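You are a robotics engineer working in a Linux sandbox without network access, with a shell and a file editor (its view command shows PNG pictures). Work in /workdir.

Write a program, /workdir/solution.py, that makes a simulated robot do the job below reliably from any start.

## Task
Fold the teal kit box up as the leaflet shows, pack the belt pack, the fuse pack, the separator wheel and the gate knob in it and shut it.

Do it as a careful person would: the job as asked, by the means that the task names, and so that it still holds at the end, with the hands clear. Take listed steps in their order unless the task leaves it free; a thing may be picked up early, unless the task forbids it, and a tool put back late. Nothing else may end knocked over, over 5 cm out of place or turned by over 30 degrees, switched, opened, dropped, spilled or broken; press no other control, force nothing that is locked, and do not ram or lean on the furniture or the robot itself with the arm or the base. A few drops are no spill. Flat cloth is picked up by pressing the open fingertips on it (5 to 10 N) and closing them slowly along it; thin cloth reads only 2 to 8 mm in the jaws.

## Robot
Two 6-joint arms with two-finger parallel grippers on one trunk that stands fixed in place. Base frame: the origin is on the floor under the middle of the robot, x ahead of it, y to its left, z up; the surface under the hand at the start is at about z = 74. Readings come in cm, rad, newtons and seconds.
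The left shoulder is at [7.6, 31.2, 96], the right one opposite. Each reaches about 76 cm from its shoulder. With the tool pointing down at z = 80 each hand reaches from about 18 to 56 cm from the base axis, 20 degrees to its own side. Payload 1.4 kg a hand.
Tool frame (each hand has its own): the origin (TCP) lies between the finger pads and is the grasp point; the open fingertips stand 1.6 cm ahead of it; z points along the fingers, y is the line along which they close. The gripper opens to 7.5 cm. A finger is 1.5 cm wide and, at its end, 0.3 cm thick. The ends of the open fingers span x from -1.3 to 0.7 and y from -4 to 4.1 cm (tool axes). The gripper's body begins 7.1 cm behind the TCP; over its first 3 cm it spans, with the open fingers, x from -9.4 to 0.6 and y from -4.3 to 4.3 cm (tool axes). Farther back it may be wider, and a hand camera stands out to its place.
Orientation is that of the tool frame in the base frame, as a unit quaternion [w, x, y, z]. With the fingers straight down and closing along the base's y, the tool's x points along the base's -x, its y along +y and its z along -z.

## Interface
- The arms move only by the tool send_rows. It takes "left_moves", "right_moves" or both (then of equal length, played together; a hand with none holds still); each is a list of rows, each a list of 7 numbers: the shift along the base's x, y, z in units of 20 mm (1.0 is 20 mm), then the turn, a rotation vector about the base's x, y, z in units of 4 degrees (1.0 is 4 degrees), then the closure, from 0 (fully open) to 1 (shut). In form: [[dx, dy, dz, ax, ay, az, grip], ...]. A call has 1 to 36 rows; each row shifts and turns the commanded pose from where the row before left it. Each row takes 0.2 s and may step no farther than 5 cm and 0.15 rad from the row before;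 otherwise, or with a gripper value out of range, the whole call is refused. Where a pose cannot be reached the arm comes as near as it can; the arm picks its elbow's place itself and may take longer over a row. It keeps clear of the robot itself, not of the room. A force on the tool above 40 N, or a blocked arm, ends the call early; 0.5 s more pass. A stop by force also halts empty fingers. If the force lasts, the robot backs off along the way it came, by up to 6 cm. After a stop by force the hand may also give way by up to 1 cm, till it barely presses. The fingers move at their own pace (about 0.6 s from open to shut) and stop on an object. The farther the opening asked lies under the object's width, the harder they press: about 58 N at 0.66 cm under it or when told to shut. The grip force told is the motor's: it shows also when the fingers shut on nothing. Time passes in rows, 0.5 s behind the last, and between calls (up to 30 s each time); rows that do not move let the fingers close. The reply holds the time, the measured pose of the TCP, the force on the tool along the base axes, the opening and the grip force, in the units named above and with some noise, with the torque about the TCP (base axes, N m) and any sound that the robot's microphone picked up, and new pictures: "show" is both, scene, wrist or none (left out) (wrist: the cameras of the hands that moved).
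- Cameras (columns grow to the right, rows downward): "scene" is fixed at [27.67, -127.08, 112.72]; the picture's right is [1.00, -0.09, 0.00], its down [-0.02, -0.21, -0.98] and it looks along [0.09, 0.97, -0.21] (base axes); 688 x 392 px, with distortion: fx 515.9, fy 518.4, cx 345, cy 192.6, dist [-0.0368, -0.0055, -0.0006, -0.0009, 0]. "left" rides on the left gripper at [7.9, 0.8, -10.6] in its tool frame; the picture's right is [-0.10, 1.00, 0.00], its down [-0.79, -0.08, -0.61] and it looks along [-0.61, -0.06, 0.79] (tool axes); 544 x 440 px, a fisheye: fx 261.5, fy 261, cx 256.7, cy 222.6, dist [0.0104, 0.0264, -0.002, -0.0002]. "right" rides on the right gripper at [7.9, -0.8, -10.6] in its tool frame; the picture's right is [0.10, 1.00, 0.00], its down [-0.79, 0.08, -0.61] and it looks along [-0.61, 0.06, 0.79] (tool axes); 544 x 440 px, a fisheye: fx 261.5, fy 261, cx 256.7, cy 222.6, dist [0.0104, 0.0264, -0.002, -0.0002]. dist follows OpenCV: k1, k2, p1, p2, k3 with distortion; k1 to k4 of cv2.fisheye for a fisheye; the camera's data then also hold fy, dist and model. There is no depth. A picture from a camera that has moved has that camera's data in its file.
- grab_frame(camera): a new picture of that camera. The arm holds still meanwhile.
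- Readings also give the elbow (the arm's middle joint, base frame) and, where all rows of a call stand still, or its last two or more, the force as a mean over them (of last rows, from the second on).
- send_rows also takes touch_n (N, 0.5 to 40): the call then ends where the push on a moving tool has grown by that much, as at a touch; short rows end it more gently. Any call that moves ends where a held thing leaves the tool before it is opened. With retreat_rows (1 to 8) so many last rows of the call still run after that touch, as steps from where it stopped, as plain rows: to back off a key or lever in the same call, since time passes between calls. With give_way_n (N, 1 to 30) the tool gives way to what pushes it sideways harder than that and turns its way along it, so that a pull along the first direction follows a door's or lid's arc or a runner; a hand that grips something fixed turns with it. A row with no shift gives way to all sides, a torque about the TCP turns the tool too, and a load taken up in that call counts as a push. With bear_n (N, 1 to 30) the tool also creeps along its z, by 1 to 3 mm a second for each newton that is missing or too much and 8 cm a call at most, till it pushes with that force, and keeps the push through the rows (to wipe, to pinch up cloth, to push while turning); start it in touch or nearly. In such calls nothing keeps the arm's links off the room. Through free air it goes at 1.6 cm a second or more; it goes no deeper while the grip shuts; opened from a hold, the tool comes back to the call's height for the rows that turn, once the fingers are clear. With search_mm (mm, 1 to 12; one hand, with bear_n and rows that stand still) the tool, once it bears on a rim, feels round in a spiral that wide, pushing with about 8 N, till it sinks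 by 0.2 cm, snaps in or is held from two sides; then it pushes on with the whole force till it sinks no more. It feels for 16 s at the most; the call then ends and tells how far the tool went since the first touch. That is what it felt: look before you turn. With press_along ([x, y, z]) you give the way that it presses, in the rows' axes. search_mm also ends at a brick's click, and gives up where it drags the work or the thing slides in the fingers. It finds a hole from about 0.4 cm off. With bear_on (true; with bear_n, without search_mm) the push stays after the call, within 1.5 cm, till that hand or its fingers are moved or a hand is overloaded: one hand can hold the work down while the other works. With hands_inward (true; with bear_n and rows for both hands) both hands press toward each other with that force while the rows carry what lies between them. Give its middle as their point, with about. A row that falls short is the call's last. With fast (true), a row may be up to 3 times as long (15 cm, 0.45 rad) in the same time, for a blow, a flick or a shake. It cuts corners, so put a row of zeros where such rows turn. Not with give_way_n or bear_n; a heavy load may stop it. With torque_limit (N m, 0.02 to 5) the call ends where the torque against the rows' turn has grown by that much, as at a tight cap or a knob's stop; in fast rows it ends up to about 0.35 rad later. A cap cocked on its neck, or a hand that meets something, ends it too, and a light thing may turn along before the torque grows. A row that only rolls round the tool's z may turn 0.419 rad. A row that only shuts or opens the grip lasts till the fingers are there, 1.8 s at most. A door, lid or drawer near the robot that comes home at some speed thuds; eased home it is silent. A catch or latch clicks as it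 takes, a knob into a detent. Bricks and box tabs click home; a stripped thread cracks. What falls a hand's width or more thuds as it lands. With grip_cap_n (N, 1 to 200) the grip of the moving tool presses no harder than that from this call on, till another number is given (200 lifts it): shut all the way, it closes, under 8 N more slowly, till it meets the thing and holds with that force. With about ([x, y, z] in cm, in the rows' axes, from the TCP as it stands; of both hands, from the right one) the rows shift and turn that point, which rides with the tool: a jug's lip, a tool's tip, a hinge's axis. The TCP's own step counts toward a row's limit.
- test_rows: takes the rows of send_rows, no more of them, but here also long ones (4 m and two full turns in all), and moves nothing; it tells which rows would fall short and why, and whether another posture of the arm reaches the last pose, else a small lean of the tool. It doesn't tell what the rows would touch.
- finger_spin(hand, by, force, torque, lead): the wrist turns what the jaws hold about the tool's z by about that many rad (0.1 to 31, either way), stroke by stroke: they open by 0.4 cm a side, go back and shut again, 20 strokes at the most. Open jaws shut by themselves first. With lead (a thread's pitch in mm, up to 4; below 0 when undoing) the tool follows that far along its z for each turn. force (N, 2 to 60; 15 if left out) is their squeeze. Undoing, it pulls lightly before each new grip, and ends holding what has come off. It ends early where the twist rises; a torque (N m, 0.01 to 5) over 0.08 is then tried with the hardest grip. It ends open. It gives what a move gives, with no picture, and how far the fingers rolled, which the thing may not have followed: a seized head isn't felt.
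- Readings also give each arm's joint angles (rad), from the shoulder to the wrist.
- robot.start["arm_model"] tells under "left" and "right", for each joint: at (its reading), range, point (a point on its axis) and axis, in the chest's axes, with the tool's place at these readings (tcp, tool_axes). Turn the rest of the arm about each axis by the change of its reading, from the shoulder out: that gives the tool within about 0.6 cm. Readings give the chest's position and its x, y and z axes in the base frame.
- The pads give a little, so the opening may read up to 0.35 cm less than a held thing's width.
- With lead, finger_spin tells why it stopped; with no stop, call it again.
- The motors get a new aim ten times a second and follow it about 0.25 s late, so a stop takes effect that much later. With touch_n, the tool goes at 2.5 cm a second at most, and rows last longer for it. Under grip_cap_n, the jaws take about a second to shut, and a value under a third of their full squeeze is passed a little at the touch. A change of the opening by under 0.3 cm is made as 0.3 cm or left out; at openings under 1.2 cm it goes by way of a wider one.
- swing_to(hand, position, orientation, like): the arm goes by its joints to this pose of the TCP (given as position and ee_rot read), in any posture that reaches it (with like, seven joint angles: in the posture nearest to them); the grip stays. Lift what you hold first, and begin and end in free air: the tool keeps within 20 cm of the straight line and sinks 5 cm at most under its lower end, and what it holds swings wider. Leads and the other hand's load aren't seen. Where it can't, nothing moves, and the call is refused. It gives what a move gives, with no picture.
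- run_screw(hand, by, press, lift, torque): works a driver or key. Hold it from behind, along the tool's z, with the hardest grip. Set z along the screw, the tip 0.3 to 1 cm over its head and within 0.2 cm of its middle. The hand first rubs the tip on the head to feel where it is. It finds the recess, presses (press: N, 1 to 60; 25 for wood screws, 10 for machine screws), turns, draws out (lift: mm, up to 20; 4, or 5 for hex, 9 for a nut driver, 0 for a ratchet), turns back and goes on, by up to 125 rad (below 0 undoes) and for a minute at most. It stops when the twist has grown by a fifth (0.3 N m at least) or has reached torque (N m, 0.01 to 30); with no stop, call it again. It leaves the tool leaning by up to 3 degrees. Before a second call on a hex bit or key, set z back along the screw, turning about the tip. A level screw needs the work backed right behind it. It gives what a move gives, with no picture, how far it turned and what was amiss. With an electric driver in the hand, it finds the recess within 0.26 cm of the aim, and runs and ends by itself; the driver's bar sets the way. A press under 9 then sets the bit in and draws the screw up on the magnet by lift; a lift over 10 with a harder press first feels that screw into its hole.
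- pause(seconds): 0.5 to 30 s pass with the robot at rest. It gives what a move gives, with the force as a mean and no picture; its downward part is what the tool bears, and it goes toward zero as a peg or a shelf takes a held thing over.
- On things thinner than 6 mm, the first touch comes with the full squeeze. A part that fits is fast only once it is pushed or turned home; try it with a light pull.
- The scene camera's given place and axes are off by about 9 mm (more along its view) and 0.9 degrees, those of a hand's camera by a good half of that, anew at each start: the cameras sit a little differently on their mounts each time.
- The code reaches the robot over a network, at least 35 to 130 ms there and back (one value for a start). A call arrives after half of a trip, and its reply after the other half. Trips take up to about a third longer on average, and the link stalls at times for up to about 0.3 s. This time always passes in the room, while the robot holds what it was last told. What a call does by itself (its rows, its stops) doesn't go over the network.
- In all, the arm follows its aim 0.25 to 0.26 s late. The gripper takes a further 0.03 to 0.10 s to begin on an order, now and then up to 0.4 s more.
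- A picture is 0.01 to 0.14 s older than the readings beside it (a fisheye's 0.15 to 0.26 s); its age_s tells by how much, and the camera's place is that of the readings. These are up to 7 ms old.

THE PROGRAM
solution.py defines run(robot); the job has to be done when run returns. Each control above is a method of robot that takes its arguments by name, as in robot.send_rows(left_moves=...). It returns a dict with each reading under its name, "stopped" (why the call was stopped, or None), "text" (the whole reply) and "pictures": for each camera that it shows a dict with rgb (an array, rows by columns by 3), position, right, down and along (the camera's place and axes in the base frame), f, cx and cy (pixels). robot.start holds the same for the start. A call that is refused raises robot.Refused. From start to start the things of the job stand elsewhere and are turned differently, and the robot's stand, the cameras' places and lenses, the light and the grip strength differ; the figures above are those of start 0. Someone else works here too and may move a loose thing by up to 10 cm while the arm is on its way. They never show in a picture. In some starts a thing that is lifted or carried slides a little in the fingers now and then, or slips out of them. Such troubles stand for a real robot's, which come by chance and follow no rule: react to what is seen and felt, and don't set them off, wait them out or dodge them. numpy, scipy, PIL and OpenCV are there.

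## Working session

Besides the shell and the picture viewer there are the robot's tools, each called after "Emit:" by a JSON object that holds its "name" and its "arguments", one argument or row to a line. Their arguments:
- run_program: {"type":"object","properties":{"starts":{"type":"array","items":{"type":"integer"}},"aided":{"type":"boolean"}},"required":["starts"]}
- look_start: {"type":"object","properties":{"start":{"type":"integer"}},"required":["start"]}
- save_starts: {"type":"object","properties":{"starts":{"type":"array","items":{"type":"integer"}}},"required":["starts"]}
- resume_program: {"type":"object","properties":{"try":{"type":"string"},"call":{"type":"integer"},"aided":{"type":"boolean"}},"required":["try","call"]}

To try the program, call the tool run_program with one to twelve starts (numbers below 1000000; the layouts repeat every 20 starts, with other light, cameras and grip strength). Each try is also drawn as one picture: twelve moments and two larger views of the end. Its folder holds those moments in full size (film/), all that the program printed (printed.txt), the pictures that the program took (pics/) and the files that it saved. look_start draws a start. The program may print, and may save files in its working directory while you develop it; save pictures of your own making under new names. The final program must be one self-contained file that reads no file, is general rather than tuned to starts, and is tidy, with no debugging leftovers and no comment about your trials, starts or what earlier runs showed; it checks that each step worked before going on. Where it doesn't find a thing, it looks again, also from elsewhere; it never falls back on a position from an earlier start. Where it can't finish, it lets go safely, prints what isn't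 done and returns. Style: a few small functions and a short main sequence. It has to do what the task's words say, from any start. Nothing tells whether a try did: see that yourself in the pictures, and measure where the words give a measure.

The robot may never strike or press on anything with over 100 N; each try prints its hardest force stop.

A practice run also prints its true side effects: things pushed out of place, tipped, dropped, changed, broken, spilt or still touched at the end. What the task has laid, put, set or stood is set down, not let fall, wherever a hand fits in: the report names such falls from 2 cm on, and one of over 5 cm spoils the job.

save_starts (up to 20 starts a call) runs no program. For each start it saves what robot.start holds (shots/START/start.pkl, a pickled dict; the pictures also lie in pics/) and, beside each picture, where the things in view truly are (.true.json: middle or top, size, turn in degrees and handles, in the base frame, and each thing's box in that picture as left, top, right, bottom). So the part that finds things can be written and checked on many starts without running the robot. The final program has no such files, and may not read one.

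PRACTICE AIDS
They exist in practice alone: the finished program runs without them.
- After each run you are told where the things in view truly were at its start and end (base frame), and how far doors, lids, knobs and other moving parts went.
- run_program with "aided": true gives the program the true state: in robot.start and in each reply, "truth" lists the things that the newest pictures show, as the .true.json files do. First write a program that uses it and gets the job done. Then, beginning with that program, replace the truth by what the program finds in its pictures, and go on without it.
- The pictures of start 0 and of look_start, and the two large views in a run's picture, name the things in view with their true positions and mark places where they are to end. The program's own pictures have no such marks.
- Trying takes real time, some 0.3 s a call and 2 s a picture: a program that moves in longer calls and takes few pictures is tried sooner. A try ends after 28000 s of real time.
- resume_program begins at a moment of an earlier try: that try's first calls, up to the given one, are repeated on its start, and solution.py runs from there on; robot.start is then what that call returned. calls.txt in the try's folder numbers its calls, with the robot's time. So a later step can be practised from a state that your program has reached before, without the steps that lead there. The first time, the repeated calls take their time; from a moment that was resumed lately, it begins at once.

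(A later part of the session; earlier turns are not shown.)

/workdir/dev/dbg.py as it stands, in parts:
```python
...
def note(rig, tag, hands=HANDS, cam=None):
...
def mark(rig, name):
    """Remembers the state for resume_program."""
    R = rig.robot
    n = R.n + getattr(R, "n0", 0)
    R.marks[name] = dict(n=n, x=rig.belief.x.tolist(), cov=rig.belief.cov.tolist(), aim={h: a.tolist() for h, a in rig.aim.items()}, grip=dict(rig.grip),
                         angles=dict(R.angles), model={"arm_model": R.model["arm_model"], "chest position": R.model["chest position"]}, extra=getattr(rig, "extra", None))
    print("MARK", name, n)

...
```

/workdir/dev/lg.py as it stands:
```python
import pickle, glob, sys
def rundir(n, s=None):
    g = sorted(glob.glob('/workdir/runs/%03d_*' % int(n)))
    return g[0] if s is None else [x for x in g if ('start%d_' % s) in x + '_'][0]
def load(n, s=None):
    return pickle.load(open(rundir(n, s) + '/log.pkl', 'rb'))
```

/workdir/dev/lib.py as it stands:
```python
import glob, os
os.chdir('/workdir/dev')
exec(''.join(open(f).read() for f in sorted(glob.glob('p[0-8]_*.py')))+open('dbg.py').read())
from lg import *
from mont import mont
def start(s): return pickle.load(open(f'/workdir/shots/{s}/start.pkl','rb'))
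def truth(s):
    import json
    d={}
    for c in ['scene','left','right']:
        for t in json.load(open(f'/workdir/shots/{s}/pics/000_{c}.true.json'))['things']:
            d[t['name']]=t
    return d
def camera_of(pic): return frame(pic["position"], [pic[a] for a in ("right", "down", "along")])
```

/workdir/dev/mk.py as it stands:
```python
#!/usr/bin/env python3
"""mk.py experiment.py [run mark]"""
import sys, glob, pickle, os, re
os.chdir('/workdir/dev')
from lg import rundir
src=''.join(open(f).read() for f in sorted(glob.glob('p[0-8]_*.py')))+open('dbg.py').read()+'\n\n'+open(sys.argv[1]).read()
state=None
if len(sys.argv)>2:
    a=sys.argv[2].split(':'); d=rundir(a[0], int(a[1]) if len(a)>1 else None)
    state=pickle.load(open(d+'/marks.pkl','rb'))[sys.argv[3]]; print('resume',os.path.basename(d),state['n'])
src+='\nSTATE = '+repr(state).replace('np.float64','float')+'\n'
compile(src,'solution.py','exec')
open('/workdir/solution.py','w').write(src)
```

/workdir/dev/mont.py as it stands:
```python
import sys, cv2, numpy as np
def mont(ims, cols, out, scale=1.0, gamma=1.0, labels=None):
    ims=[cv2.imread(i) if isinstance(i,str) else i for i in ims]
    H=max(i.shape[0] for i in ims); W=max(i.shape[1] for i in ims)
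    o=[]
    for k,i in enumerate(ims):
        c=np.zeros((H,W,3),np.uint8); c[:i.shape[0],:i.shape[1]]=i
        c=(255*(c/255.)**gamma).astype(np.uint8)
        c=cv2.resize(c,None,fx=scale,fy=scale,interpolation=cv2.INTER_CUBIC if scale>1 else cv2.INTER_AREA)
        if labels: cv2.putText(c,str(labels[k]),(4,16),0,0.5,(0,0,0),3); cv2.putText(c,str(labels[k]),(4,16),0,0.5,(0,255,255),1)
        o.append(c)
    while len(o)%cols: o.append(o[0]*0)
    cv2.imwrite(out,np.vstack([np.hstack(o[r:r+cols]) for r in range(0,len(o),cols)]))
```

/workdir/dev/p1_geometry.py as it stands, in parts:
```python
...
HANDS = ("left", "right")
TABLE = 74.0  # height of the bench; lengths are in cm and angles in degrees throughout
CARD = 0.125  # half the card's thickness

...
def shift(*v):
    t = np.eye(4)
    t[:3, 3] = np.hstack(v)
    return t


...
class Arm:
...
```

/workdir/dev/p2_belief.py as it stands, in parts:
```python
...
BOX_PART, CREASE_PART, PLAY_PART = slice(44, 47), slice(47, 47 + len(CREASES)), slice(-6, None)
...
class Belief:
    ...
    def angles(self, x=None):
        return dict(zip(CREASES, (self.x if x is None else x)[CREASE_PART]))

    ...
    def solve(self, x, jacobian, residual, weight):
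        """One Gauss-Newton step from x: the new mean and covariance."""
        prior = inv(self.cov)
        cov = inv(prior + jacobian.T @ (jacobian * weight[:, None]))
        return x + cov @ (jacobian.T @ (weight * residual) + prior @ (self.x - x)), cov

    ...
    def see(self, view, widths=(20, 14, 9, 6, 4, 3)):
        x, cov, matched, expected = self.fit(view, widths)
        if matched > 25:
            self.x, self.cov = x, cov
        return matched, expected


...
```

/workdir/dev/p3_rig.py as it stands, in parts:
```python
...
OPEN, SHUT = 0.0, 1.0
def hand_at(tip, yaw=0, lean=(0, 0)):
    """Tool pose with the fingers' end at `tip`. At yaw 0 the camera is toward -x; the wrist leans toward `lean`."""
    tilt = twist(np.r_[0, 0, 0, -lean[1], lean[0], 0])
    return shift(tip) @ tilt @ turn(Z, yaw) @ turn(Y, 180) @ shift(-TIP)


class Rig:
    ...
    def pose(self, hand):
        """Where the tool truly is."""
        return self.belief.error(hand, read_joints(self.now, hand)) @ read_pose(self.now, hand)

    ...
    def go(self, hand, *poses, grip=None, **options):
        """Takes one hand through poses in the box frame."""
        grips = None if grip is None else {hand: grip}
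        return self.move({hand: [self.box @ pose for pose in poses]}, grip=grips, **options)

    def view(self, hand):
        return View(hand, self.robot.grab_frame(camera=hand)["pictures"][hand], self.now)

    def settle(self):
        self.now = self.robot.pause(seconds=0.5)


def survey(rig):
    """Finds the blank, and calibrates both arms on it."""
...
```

View /workdir/pics/a.png

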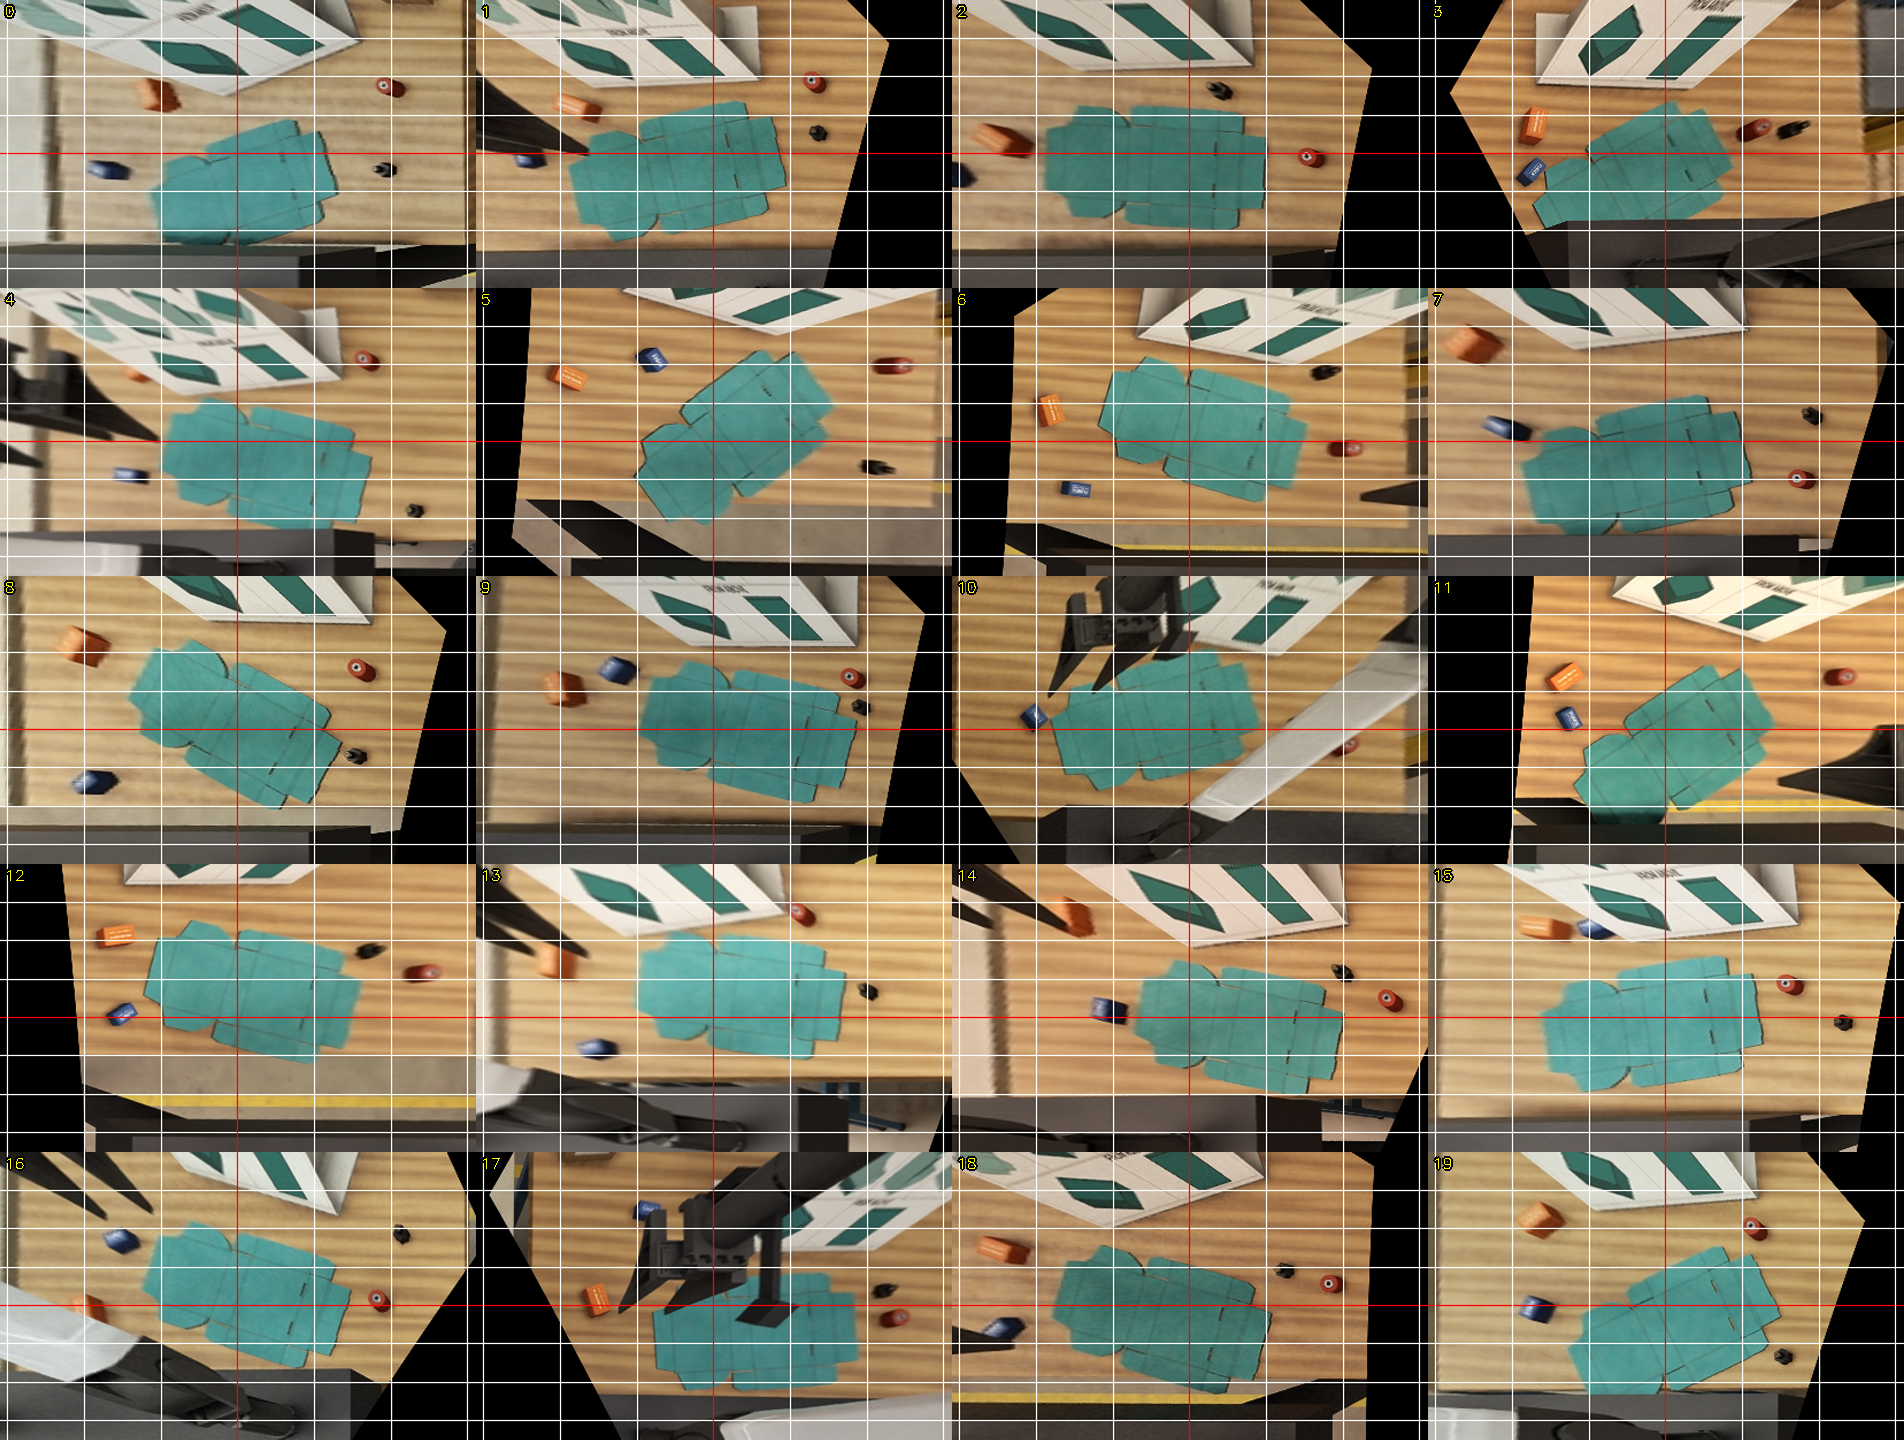

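View /workdir/pics/b.png

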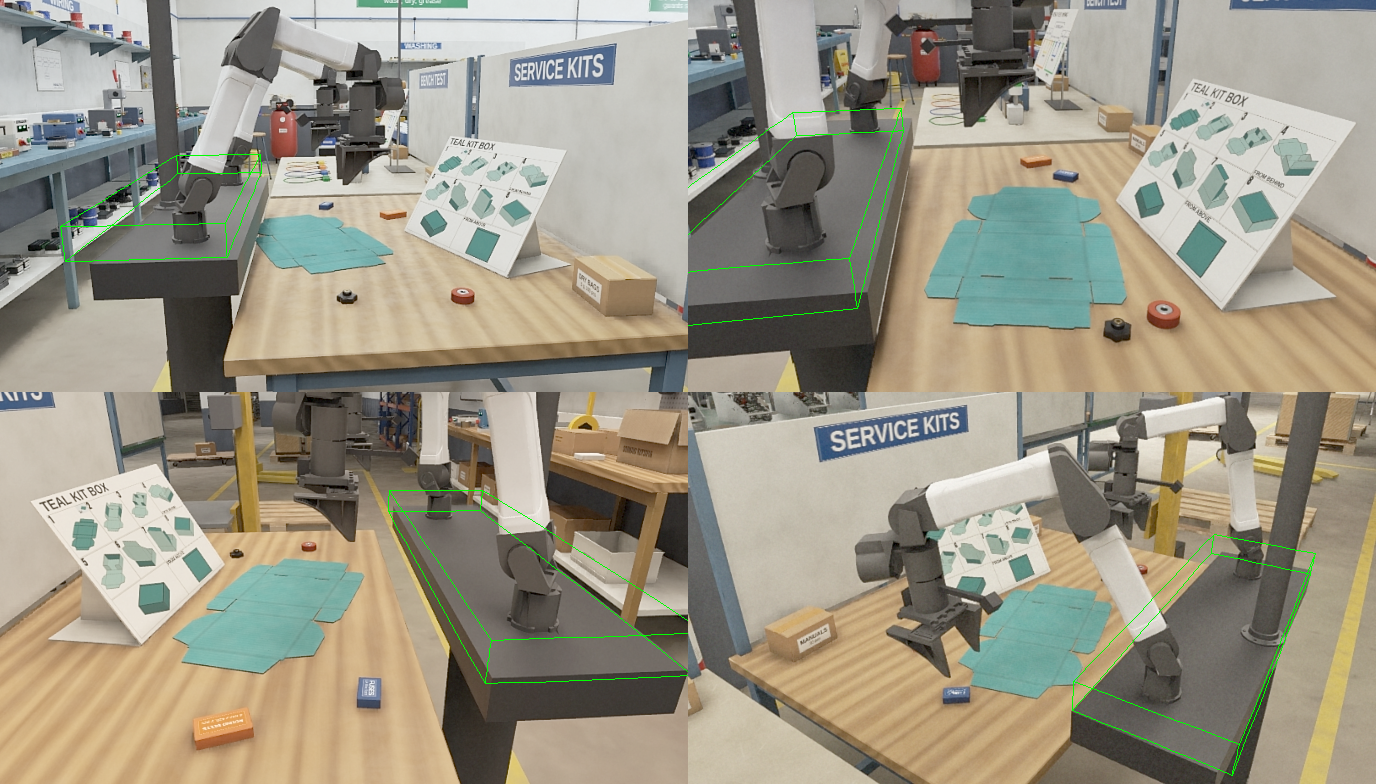

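```bash
cd /workdir/dev; cat >> lib.py <<'EOF'
S2=start(2); ARMS={h:Arm(S2,h) for h in HANDS}
def margin(h,pose):
    a=ARMS[h]; best=-99
    az=np.degrees(np.arctan2(pose[1,3]-a.points[0][1],pose[0,3]-6))*a.axes[0][2]
    yaw=np.degrees(np.arctan2(-pose[1,0],-pose[0,0]))
    q0=np.array([az,40,60,60,90,np.clip((az*a.axes[0][2]-yaw)*-a.axes[5][2],-110,110)])
    q,m=a.solve(pose,q0)
    if m>.05: return -m,q
    return np.abs(q[:,None]-a.limits).min(),q
EOF
cat > t3.py <<'EOF'
from lib import *
for tip in ((50,-5),(53,-5),(53,-14)):
  print('tip',tip,'max outward lean with 4 deg margin; cols lean_v 0,-15,-30')
  for yaw in (-60,-30,0,30,60,90,130):
    r=[]
    for lv in (0,-15,-30):
        ok=[l for l in range(-40,41,4) if margin('right',hand_at((*tip,74),yaw,(l,lv)))[0]>4]
        r.append(max(ok) if ok else None)
    print('  ',yaw,r)
EOF
python3 t3.py
```

```text
tip (50, -5) max outward lean with 4 deg margin; cols lean_v 0,-15,-30
   -60 [4, 12, 16]
   -30 [0, 4, 8]
   0 [-4, 0, 8]
   30 [-8, 0, 8]
   60 [-4, 4, 8]
   90 [0, 8, 16]
   130 [8, 16, 20]
tip (53, -5) max outward lean with 4 deg margin; cols lean_v 0,-15,-30
   -60 [-4, 4, 8]
   -30 [-8, 0, 4]
   0 [-12, -4, 0]
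   30 [-12, -4, 0]
   60 [-12, -4, 4]
   90 [-8, 0, 8]
   130 [0, 8, 16]
tip (53, -14) max outward lean with 4 deg margin; cols lean_v 0,-15,-30
   -60 [4, 8, 8]
   -30 [0, 4, 4]
   0 [-4, 0, 4]
   30 [-4, 0, 4]
   60 [0, 4, 8]
   90 [4, 8, 12]
   130 [8, 8, -4]
```

```bash
cd /workdir/dev; cat > e3.py <<'EOF'
def main(rig):
    survey(rig)
    print(rig.belief.x[BOX_PART])
    L = (6, -22)
    rig.go("left", hand_at((0, 4, 5), 0, (0, 20)), grip=SHUT)
    rig.go("right", hand_at((12, -5, 8), 90, (-5, -22)), hand_at((16.5, -5, 3), 90, L), grip=SHUT)
    rig.settle()
    for h in HANDS: print(rig.belief.see(rig.view(h)))
    mark(rig, "above")
    for z in (1, .6, .3, 0, -.3, -.6, -1, -1.5):
        rig.go("left", hand_at((0, 4, z), 0, (0, 20)), speed=4); note(rig, "z %.1f" % z, ["left"])
    for z in (1, .6, .3, 0, -.3, -.6):
        rig.go("right", hand_at((16.5, -5, z), 90, L), speed=4); note(rig, "z %.1f" % z, ["right"])
    mark(rig, "down")
    rig.go("right", hand_at((14.9, -5, -.3), 90, L), speed=3); note(rig, "in", cam="right")
    for a, r in ((10, 5.2), (20, 5.2), (35, 5.1), (50, 5), (70, 4.8), (90, 4.5)):
        rig.go("right", hand_at((9.65 + r * np.cos(np.radians(a)), -5, r * np.sin(np.radians(a))), 90, L), speed=3)
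        note(rig, "a %d" % a, ["right"], cam="right")
    rig.go("right", hand_at((14, -5, 7), 90, L), speed=3); note(rig, "off", cam="right scene")
EOF
./mk.py e3.py
```

```text
(no output)
```

Emit:
{"name": "run_program", "arguments": {
  "starts": [2],
  "aided": true
}}

```text
start 2: the program ran to its end; ended at 52 s after 52 calls; force stops 0; side effects: kit box is still touched; picture: runs/005_start2/film.png
truly, at the start (base frame, cm): teal kit box middle [35.8, -1.5, 74.1], turned -3.0 degrees; belt pack middle [41.7, 39.2, 74.9], turned 58.0 degrees; teal kit box inside top [35.8, -1.3, 74.3], turned -3.0 degrees; fuse pack middle [33.6, 51.9, 74.8], turned 39.0 degrees; separator wheel middle [38.2, -34.1, 74.9], turned 90.0 degrees; gate knob middle [55.0, -11.4, 75.0], turned -49.0 degrees; teal kit box lid middle [37.1, 19.8, 74.1], turned to 0.0 degrees (shut 90.0, open 0.0); teal kit box lid flap middle [37.7, 29.7, 74.1], turned to 0.0 degrees (shut 90.0, open 0.0); teal kit box right lid wing middle [48.4, 19.4, 74.1], turned to 0.0 degrees (shut 90.0, open 0.0); teal kit box left lid wing middle [25.8, 20.8, 74.1], turned to 0.0 degrees (shut 90.0, open 0.0); teal kit box back wall middle [36.5, 9.4, 74.1], turned to -0.0 degrees (shut 90.0, open 0.0); teal kit box left front ear middle [22.8, -11.5, 74.1], turned to -0.0 degrees (shut 90.0, open 0.0); teal kit box left side middle [23.4, -0.8, 74.1], turned to 0.0 degrees (shut 90.0, open 0.0); teal kit box right back ear middle [48.8, 8.5, 74.1], turned to 0.0 degrees (shut 90.0, open 0.0); teal kit box left back ear middle [24.1, 10.0, 74.1], turned to 0.0 degrees (shut 90.0, open 0.0); teal kit box front wall middle [35.2, -12.4, 74.1], turned to -0.0 degrees (shut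 90.0, open 0.0)
truly, at the end (base frame, cm): teal kit box middle [35.8, -1.7, 74.1], turned -3.0 degrees; belt pack middle [41.7, 39.2, 74.9], turned 58.0 degrees; teal kit box inside top [35.8, -1.5, 74.3], turned -3.0 degrees; fuse pack middle [33.6, 51.9, 74.8], turned 39.0 degrees; separator wheel middle [38.2, -34.1, 74.9], turned 90.0 degrees; gate knob middle [55.0, -11.4, 75.0], turned -49.0 degrees; teal kit box back wall middle [36.4, 9.2, 74.1], turned to 0.1 degrees (shut 90.0, open 0.0); teal kit box right side middle [48.2, -2.4, 74.2], turned to 0.2 degrees (shut 90.0, open 0.0); teal kit box right front ear middle [47.5, -13.1, 74.2], turned to -0.0 degrees (shut 90.0, open 0.0); teal kit box left side middle [23.4, -0.9, 74.2], turned to 0.1 degrees (shut 90.0, open 0.0); teal kit box right back ear middle [48.8, 8.3, 74.2], turned to 0.1 degrees (shut 90.0, open 0.0); teal kit box left back ear middle [24.0, 9.8, 74.2], turned to 0.1 degrees (shut 90.0, open 0.0); teal kit box front wall middle [35.1, -12.6, 74.2], turned to -0.0 degrees (shut 90.0, open 0.0); teal kit box lid middle [37.0, 19.6, 74.2], turned to -0.1 degrees (shut 90.0, open 0.0); teal kit box wall top middle [35.0, -15.7, 74.2], turned to -0.0 degrees (shut 90.0, open 0.0); teal kit box left front ear middle [22.8, -11.7, 74.2], turned to -0.0 degrees (shut 90.0, open 0.0)
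truly, parts that move: teal kit box lid turns from 90 (shut) to 0 (open) degrees: 0 at the start, -0.1 to 0 on the way, -0.1 at the end; teal kit box lid flap turns from 90 (shut) to 0 (open) degrees: 0 at the start, 0 to 0 on the way, 0 at the end; teal kit box right lid wing turns from 90 (shut) to 0 (open) degrees: 0 at the start, 0 to 0 on the way, 0 at the end; teal kit box left lid wing turns from 90 (shut) to 0 (open) degrees: 0 at the start, 0 to 0 on the way, 0 at the end; teal kit box back wall turns from 90 (shut) to 0 (open) degrees: -0 at the start, -0 to 0.1 on the way, 0.1 at the end; teal kit box left front ear turns from 90 (shut) to 0 (open) degrees: -0 at the start, -0 to -0 on the way, -0 at the end; teal kit box left side turns from 90 (shut) to 0 (open) degrees: 0 at the start, 0 to 0.1 on the way, 0.1 at the end; teal kit box right back ear turns from 90 (shut) to 0 (open) degrees: 0 at the start, 0 to 0.1 on the way, 0.1 at the end
(227, 241)
(165, 173)
(243, 262)
(266, 264)
(206, 202)
(159, 162)
(212, 209)
[34.54 -1.68 -3.64]
(139, 145)
(132, 115)
MARK above 21
 22 z 1.0      l [-0.2   4.02  1.22] off [-0.2   0.02  0.22] F [-0. -0.  2.]
 23 z 0.6      l [-0.14  4.    0.86] off [-0.14 -0.01  0.27] F [ 0. -0.  2.]
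 24 z 0.3      l [-0.17  3.98  0.58] off [-0.17 -0.03  0.28] F [-0.  0.  2.]
 25 z 0.0      l [-0.19  4.04  0.29] off [-0.19  0.03  0.29] F [-2.  1.  5.]
 26 z -0.3     l [-0.28  3.97  0.23] off [-0.27 -0.04  0.53] F [-1.  2.  9.]
 27 z -0.6     l [-0.3   3.94  0.16] off [-0.29 -0.08  0.76] F [-3.  6. 15.]
 28 z -1.0     l [-0.33  3.95  0.08] off [-0.32 -0.09  1.09] F [-2.  7. 20.]
 29 z -1.5     l [-0.42  3.94 -0.02] off [-0.41 -0.1   1.49] F [ 2. 10. 29.]
 30 z 1.0      r [16.28 -5.16  1.18] off [-0.22 -0.13  0.18] F [-8. -2.  1.]
 31 z 0.6      r [16.39 -5.13  0.78] off [-0.11 -0.1   0.17] F [ 1. -1.  1.]
 32 z 0.3      r [16.49 -5.16  0.62] off [ 0.01 -0.13  0.32] F [-1. -0.  2.]
 33 z 0.0      r [16.49 -5.2   0.27] off [ 0.01 -0.19  0.27] F [ 0. -1.  2.]
 34 z -0.3     r [16.46 -5.2  -0.13] off [-0.03 -0.19  0.18] F [-3. -1.  2.]
 35 z -0.6     r [16.46 -5.21 -0.2 ] off [-0.03 -0.19  0.4 ] F [-4. -2.  6.]
MARK down 35
 36 in         l [-0.42  3.88 -0.01] off [-0.41 -0.16  1.5 ] F [ 2. 10. 27.] r [16.1  -4.94 -0.1 ] off [1.24 0.02 0.2 ] F [7. 2. 3.] |  ([35.8, -1.6, 74.1], -3.0, 0)
 38 a 10       r [15.03 -5.2   0.53] off [ 0.23 -0.23 -0.38] F [ 3.  1. -3.] |  ([35.8, -1.6, 74.1], -3.0, 0)
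 40 a 20       r [14.86 -5.09  1.45] off [ 0.31 -0.12 -0.33] F [ 7.  4. -2.] |  ([35.8, -1.6, 74.1], -3.0, 0)
 42 a 35       r [13.98 -5.15  2.56] off [ 0.12 -0.17 -0.36] F [ 7.  3. -2.] |  ([35.8, -1.6, 74.1], -3.0, 0)
 44 a 50       r [12.83 -5.2   3.45] off [-0.06 -0.22 -0.38] F [ 7.  3. -2.] |  ([35.8, -1.6, 74.1], -3.0, 0)
 46 a 70       r [11.05 -5.23  4.24] off [-0.27 -0.24 -0.27] F [ 6.  3. -2.] |  ([35.8, -1.6, 74.1], -3.0, 0)
 48 a 90       r [ 9.46 -5.28  4.28] off [-0.21 -0.28 -0.22] F [ 6.  3. -1.] |  ([35.8, -1.7, 74.1], -3.0, 0)
 50 off        l [-0.44  3.77  0.01] off [-0.43 -0.27  1.52] F [ 2.  9. 26.] r [14.25 -4.96  7.11] off [0.26 0.04 0.12] F [-8. -3.  0.] |  ([35.8, -1.7, 74.1], -3.0, 0)
```

```bash
cd /workdir/dev; sed -i 's/^CARD = 0.125/CARD = 0.15/' p1_geometry.py; cat > e3.py <<'EOF'
def main(rig):
    L = (6, -22)
    for u in (15, 14, 13.3):
        rig.go("right", hand_at((u, -5, -.35), 90, L), speed=3); note(rig, "in", ["right"])
    for a, r in ((5, 4), (10, 4.2), (20, 4.3), (35, 4.5), (50, 4.6), (70, 4.6), (90, 4.5)):
        rig.go("right", hand_at((9.65 + r * np.cos(np.radians(a)), -5, 5 * np.sin(np.radians(a))), 90, L), speed=3)
        note(rig, "a %d" % a, ["right"], cam="right")
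    mark(rig, "up")
    rig.go("right", hand_at((14, -5, 7), 90, L), speed=3); note(rig, "off", cam="right scene")
EOF
./mk.py e3.py 5 down
```

```text
resume 005_start2 35
```

Emit:
{"name": "resume_program", "arguments": {
  "try": "005_start2",
  "call": 35,
  "aided": true
}}

```text
start 2: the program ran to its end; ended at 55 s after 20 calls; force stops 0; side effects: kit box is still touched; picture: runs/006_start2/film.png
truly, at the start (base frame, cm): teal kit box middle [35.8, -1.5, 74.1], turned -3.0 degrees; belt pack middle [41.7, 39.2, 74.9], turned 58.0 degrees; teal kit box inside top [35.8, -1.3, 74.3], turned -3.0 degrees; fuse pack middle [33.6, 51.9, 74.8], turned 39.0 degrees; separator wheel middle [38.2, -34.1, 74.9], turned 90.0 degrees; gate knob middle [55.0, -11.4, 75.0], turned -49.0 degrees; teal kit box lid middle [37.1, 19.8, 74.1], turned to 0.0 degrees (shut 90.0, open 0.0); teal kit box lid flap middle [37.7, 29.7, 74.1], turned to 0.0 degrees (shut 90.0, open 0.0); teal kit box right lid wing middle [48.4, 19.4, 74.1], turned to 0.0 degrees (shut 90.0, open 0.0); teal kit box left lid wing middle [25.8, 20.8, 74.1], turned to 0.0 degrees (shut 90.0, open 0.0); teal kit box back wall middle [36.5, 9.4, 74.1], turned to -0.0 degrees (shut 90.0, open 0.0); teal kit box left front ear middle [22.8, -11.5, 74.1], turned to -0.0 degrees (shut 90.0, open 0.0); teal kit box left side middle [23.4, -0.8, 74.1], turned to 0.0 degrees (shut 90.0, open 0.0); teal kit box right back ear middle [48.8, 8.5, 74.1], turned to 0.0 degrees (shut 90.0, open 0.0); teal kit box left back ear middle [24.1, 10.0, 74.1], turned to 0.0 degrees (shut 90.0, open 0.0); teal kit box front wall middle [35.2, -12.4, 74.1], turned to -0.0 degrees (shut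 90.0, open 0.0)
truly, at the end (base frame, cm): teal kit box middle [35.8, -1.7, 74.1], turned -3.0 degrees; belt pack middle [41.7, 39.2, 74.9], turned 58.0 degrees; teal kit box inside top [35.8, -1.5, 74.3], turned -3.0 degrees; fuse pack middle [33.6, 51.9, 74.8], turned 39.0 degrees; separator wheel middle [38.2, -34.1, 74.9], turned 90.0 degrees; gate knob middle [55.0, -11.4, 75.0], turned -49.0 degrees; teal kit box back wall middle [36.4, 9.2, 74.1], turned to 0.1 degrees (shut 90.0, open 0.0); teal kit box right side middle [48.1, -2.5, 74.2], turned to 1.0 degrees (shut 90.0, open 0.0); teal kit box right front ear middle [47.5, -13.2, 74.2], turned to -0.0 degrees (shut 90.0, open 0.0); teal kit box left side middle [23.4, -1.0, 74.2], turned to 0.1 degrees (shut 90.0, open 0.0); teal kit box right back ear middle [48.8, 8.3, 74.2], turned to 0.1 degrees (shut 90.0, open 0.0); teal kit box left back ear middle [24.0, 9.8, 74.2], turned to 0.1 degrees (shut 90.0, open 0.0); teal kit box front wall middle [35.1, -12.6, 74.2], turned to -0.0 degrees (shut 90.0, open 0.0); teal kit box lid middle [37.0, 19.6, 74.2], turned to -0.1 degrees (shut 90.0, open 0.0); teal kit box wall top middle [34.9, -15.7, 74.2], turned to -0.0 degrees (shut 90.0, open 0.0); teal kit box left front ear middle [22.7, -11.7, 74.2], turned to -0.0 degrees (shut 90.0, open 0.0)
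truly, parts that move: teal kit box lid turns from 90 (shut) to 0 (open) degrees: 0 at the start, -0.1 to 0 on the way, -0.1 at the end; teal kit box lid flap turns from 90 (shut) to 0 (open) degrees: 0 at the start, 0 to 0 on the way, 0 at the end; teal kit box right lid wing turns from 90 (shut) to 0 (open) degrees: 0 at the start, 0 to 0 on the way, 0 at the end; teal kit box left lid wing turns from 90 (shut) to 0 (open) degrees: 0 at the start, 0 to 0 on the way, 0 at the end; teal kit box back wall turns from 90 (shut) to 0 (open) degrees: -0 at the start, -0 to 0.1 on the way, 0.1 at the end; teal kit box left front ear turns from 90 (shut) to 0 (open) degrees: -0 at the start, -0 to -0 on the way, -0 at the end; teal kit box left side turns from 90 (shut) to 0 (open) degrees: 0 at the start, 0 to 0.1 on the way, 0.1 at the end; teal kit box right back ear turns from 90 (shut) to 0 (open) degrees: 0 at the start, 0 to 0.1 on the way, 0.1 at the end
 36 in         r [16.12 -4.93 -0.13] off [1.15 0.03 0.21] F [7. 1. 4.]
 37 in         r [15.71 -4.91 -0.13] off [1.74 0.04 0.21] F [9. 1. 3.]
 38 in         r [15.21 -4.87 -0.13] off [1.96 0.07 0.22] F [9. 0. 3.]
 39 a 5        r [15.   -4.93  0.36] off [ 1.38  0.02 -0.08] F [-3. -3. -1.] | fasi=5 ([35.8, -1.6, 74.1], -3.0, 0)
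 41 a 10       r [14.17 -5.03  0.72] off [ 0.38 -0.05 -0.14] F [-4. -2. -1.] | fasi=1 ([35.8, -1.6, 74.1], -3.0, 0)
 43 a 20       r [13.83 -5.14  1.27] off [ 0.11 -0.16 -0.44] F [ 0.  1. -3.] | fasi=1 ([35.8, -1.6, 74.1], -3.0, 0)
 45 a 35       r [13.62 -5.18  2.38] off [ 0.25 -0.22 -0.49] F [ 4.  1. -2.] | fasi=1 ([35.8, -1.7, 74.1], -3.0, 0)
 47 a 50       r [12.69 -5.18  3.45] off [ 0.06 -0.2  -0.38] F [ 7.  3. -2.] | fasi=1 ([35.8, -1.7, 74.1], -3.0, 0)
 49 a 70       r [10.98 -5.27  4.3 ] off [-0.27 -0.28 -0.4 ] F [ 7.  2. -1.] | fasi=1 ([35.8, -1.7, 74.1], -3.0, 0)
 51 a 90       r [ 9.44 -5.24  4.69] off [-0.24 -0.24 -0.31] F [ 7.  3. -3.] | fasi=1 ([35.8, -1.7, 74.1], -3.0, 0)
MARK up 52
 53 off        l [-0.44  3.71 -0.04] off [-0.43 -0.33  1.5 ] F [ 1.  8. 25.] r [14.39 -4.91  6.91] off [ 0.39  0.07 -0.09] F [-7. -2. -0.] | fasi=1 ([35.8, -1.7, 74.1], -3.0, 0)
```

```bash
cd /workdir/dev; cat > e3.py <<'EOF'
def attempt(rig, name, yaw, L, gap, pre):
    g = 1 - gap / 7.5
    def P(u, z):
        T = hand_at((u, -5, z), yaw, L)
        side = np.sign(T[0, 1])
        return T @ shift(0, -side * (gap / 2 + .1 if gap else 0), 0)
    print(name)
    rig.go("right", P(15, 5), P(15.9, 1.5), grip=g, speed=8)
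    rig.go("right", P(15.9, .1), P(15.9, -.3), speed=2)
    rig.go("right", P(15.15 - pre, -.35), speed=3); note(rig, "in", ["right"])
    for a in (6, 15, 30):
        r = 5.5 - pre * (1 - a / 100)
        rig.go("right", P(9.65 + r * np.cos(np.radians(a)), 5.5 * np.sin(np.radians(a)) - .1), speed=3)
        note(rig, "a %d" % a, ["right"], cam="right")
        if rig.robot.angles["far side"] < a / 2: return False
    return True

def main(rig):
    rig.go("right", hand_at((16.5, -5, 2), 90, (6, -22)))
    for v in (("V2", 90, (8, -15), 3, 2.5), ("V2b", 90, (8, -15), 3, 3.5), ("V3", 0, (4, -25), 0, 2.5), ("V1", 90, (6, -22), 0, 3.5)):
        if attempt(rig, *v): break
    mark(rig, "up")
EOF
./mk.py e3.py 5 down
```

```text
resume 005_start2 35
```

Emit:
{"name": "resume_program", "arguments": {
  "try": "005_start2",
  "call": 35,
  "aided": true
}}

```text
start 2: the program ran to its end; ended at 75 s after 23 calls; force stops 0; side effects: kit box is still touched; picture: runs/007_start2/film.png
truly, at the start (base frame, cm): teal kit box middle [35.8, -1.5, 74.1], turned -3.0 degrees; belt pack middle [41.7, 39.2, 74.9], turned 58.0 degrees; teal kit box inside top [35.8, -1.3, 74.3], turned -3.0 degrees; fuse pack middle [33.6, 51.9, 74.8], turned 39.0 degrees; separator wheel middle [38.2, -34.1, 74.9], turned 90.0 degrees; gate knob middle [55.0, -11.4, 75.0], turned -49.0 degrees; teal kit box lid middle [37.1, 19.8, 74.1], turned to 0.0 degrees (shut 90.0, open 0.0); teal kit box lid flap middle [37.7, 29.7, 74.1], turned to 0.0 degrees (shut 90.0, open 0.0); teal kit box right lid wing middle [48.4, 19.4, 74.1], turned to 0.0 degrees (shut 90.0, open 0.0); teal kit box left lid wing middle [25.8, 20.8, 74.1], turned to 0.0 degrees (shut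 90.0, open 0.0); teal kit box back wall middle [36.5, 9.4, 74.1], turned to -0.0 degrees (shut 90.0, open 0.0); teal kit box left front ear middle [22.8, -11.5, 74.1], turned to -0.0 degrees (shut 90.0, open 0.0); teal kit box left side middle [23.4, -0.8, 74.1], turned to 0.0 degrees (shut 90.0, open 0.0); teal kit box right back ear middle [48.8, 8.5, 74.1], turned to 0.0 degrees (shut 90.0, open 0.0); teal kit box left back ear middle [24.1, 10.0, 74.1], turned to 0.0 degrees (shut 90.0, open 0.0); teal kit box front wall middle [35.2, -12.4, 74.1], turned to -0.0 degrees (shut 90.0, open 0.0)
truly, at the end (base frame, cm): teal kit box middle [35.5, -2.0, 74.1], turned -5.0 degrees; belt pack middle [41.7, 39.2, 74.9], turned 58.0 degrees; teal kit box inside top [35.5, -1.8, 74.3], turned -5.0 degrees; fuse pack middle [33.6, 51.9, 74.8], turned 39.0 degrees; separator wheel middle [38.2, -34.1, 74.9], turned 90.0 degrees; gate knob middle [55.0, -11.4, 75.0], turned -49.0 degrees; teal kit box right side middle [47.8, -3.0, 74.2], turned to 0.3 degrees (shut 90.0, open 0.0); teal kit box right front ear middle [47.0, -13.7, 74.2], turned to 0.0 degrees (shut 90.0, open 0.0); teal kit box back wall middle [36.3, 8.9, 74.2], turned to 0.2 degrees (shut 90.0, open 0.0); teal kit box left side middle [23.1, -1.0, 74.2], turned to 0.1 degrees (shut 90.0, open 0.0); teal kit box right back ear middle [48.7, 7.7, 74.2], turned to 0.2 degrees (shut 90.0, open 0.0); teal kit box left back ear middle [23.9, 9.7, 74.2], turned to 0.1 degrees (shut 90.0, open 0.0); teal kit box front wall middle [34.6, -12.9, 74.2], turned to 0.2 degrees (shut 90.0, open 0.0); teal kit box wall top middle [34.4, -16.0, 74.2], turned to -0.0 degrees (shut 90.0, open 0.0); teal kit box lid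 middle [37.1, 19.3, 74.2], turned to -0.2 degrees (shut 90.0, open 0.0); teal kit box inner wall middle [34.1, -19.0, 74.2], turned to -0.0 degrees (shut 90.0, open 0.0)
truly, parts that move: teal kit box lid turns from 90 (shut) to 0 (open) degrees: 0 at the start, -0.2 to 0 on the way, -0.2 at the end; teal kit box lid flap turns from 90 (shut) to 0 (open) degrees: 0 at the start, 0 to 0 on the way, 0 at the end; teal kit box right lid wing turns from 90 (shut) to 0 (open) degrees: 0 at the start, 0 to 0 on the way, 0 at the end; teal kit box left lid wing turns from 90 (shut) to 0 (open) degrees: 0 at the start, 0 to 0 on the way, 0 at the end; teal kit box back wall turns from 90 (shut) to 0 (open) degrees: -0 at the start, -0 to 0.2 on the way, 0.2 at the end; teal kit box left front ear turns from 90 (shut) to 0 (open) degrees: -0 at the start, -0 to -0 on the way, -0 at the end; teal kit box left side turns from 90 (shut) to 0 (open) degrees: 0 at the start, 0 to 0.1 on the way, 0.1 at the end; teal kit box right back ear turns from 90 (shut) to 0 (open) degrees: 0 at the start, 0 to 0.2 on the way, 0.2 at the end
V2
 39 in         r [13.23 -4.8   0.03] off [2.22 0.17 0.17] F [9. 2. 4.]
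 40 a 6        r [13.21 -4.78  0.37] off [ 2.05  0.17 -0.32] F [ 3. -3. -3.] | fasi=2 ([35.8, -1.6, 74.1], -3.0, 0)
V2b
 44 in         r [13.07 -4.88  0.06] off [3.07 0.05 0.21] F [10.  1.  4.]
 45 a 6        r [10.87 -5.07  0.43] off [ 0.61 -0.07 -0.25] F [-1. -2. -1.] |  ([35.7, -1.7, 74.1], -4.0, 0)
V3
 49 in         r [15.01 -4.87 -0.23] off [2.4  0.03 0.09] F [11. -1.  4.]
 50 a 6        r [15.03 -4.95  0.13] off [ 2.26 -0.05 -0.38] F [ 3. -2. -1.] | fasi=2 ([35.7, -1.8, 74.1], -4.0, 0)
V1
 54 in         r [14.78 -4.67 -0.1 ] off [3.19 0.22 0.25] F [11.  0.  2.]
 55 a 6        r [14.65 -4.88  0.29] off [ 2.83 -0.   -0.18] F [ 7. -2. -4.] | fasi=4 ([35.5, -1.9, 74.1], -4.0, 0)
 57 a 15       r [13.12 -5.02  0.94] off [ 1.02 -0.07 -0.38] F [ 3.  1. -3.] |  ([35.5, -2.0, 74.1], -5.0, 0)
MARK up 58
```

```bash
cd /workdir/dev; python3 -c "
from lib import *
ims=[]
for n in (6,7):
    L=load(n)
    P=[r['pictures']['right']['rgb'][...,::-1] for name,kw,r in L if name=='grab_frame' and kw['camera']=='right']
    ims+=[p[140:260,180:340] for p in P[:(3 if n==6 else 5)]]
mont(ims,4,'../pics/a.png',3,.7)"
```

```text
(no output)
```

View /workdir/pics/a.png

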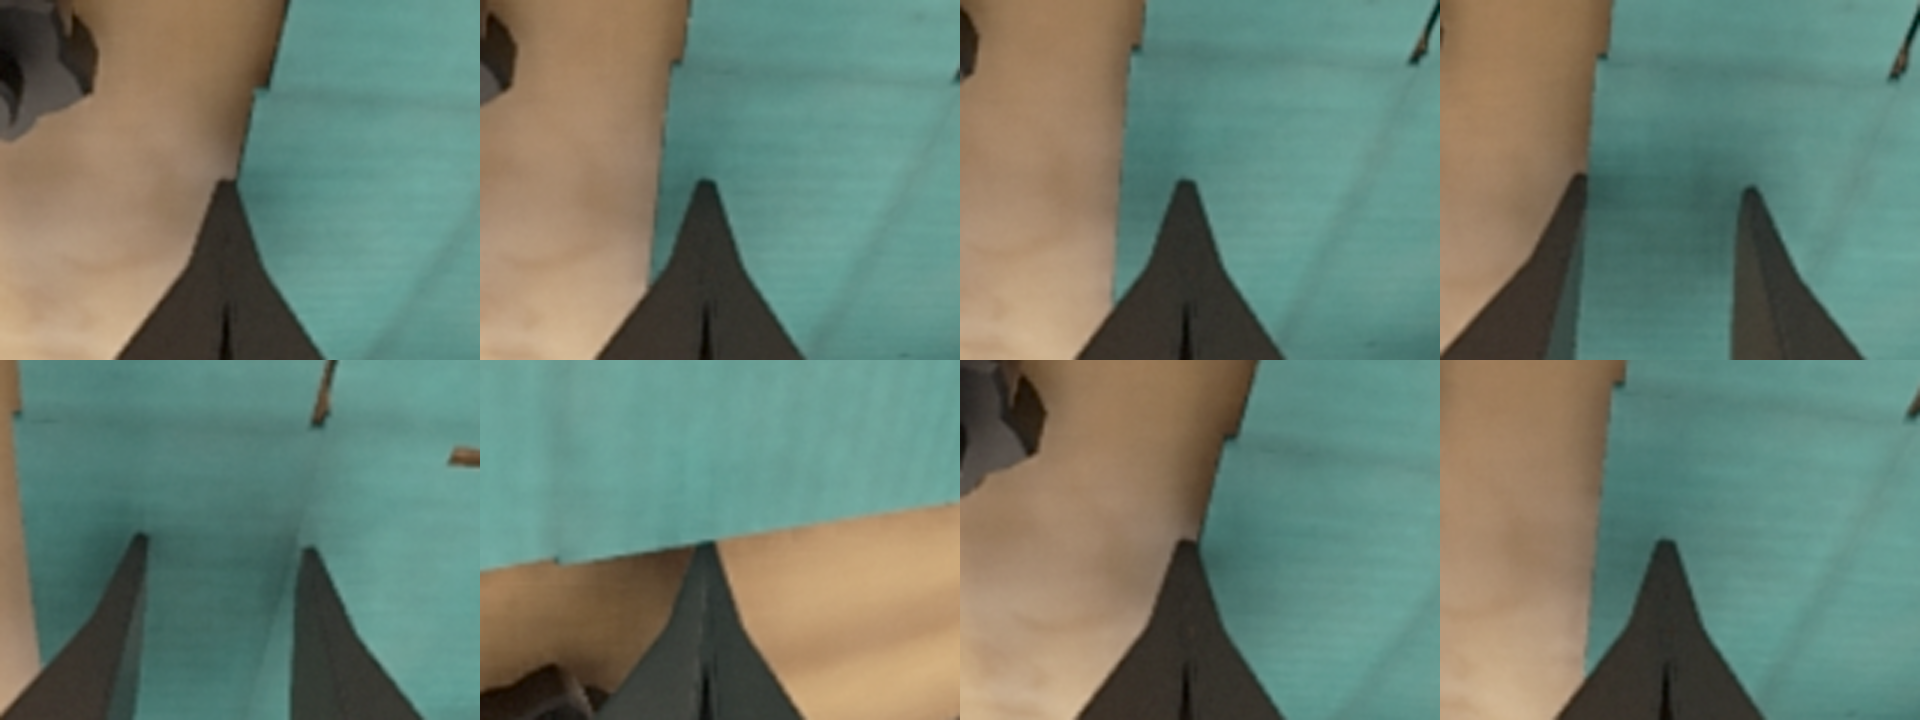

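```bash
cd /workdir/dev; cat > e3.py <<'EOF'
def attempt(rig, name, yaw, L, gap, pre, speed):
    g = 1 - gap / 7.5
    def P(u, z):
        T = hand_at((u, -5, z), yaw, L)
        side = np.sign(T[0, 1])
        return T @ shift(0, -side * (gap / 2 + .1 if gap else 0), 0)
    print(name)
    rig.go("right", P(15, 5), P(15.9, 1.5), grip=g, speed=8)
    rig.go("right", P(15.9, .1), P(15.9, -.3), speed=2)
    rig.go("right", P(15.15 - pre, -.35), speed=3); note(rig, "in", ["right"])
    way = [P(9.65 + (5.5 - pre * (1 - a / 100)) * np.cos(np.radians(a)), 5.2 * np.sin(np.radians(a)) - .1) for a in (10, 20, 30, 45)]
    rig.go("right", *way, speed=speed)
    note(rig, "up", ["right"], cam="right")
    return rig.robot.angles["far side"] > 15

def main(rig):
    rig.go("right", hand_at((16.5, -5, 2), 90, (6, -22)))
    for v in (("V2", 90, (8, -15), 3, 2.3, 8), ("V3", 0, (4, -25), 0, 2.3, 8), ("V1", 90, (6, -22), 0, 2.5, 8), ("V2c", 90, (8, 0), 3, 2.3, 8)):
        if attempt(rig, *v): break
    mark(rig, "up")
EOF
./mk.py e3.py 5 down
```

```text
resume 005_start2 35
```

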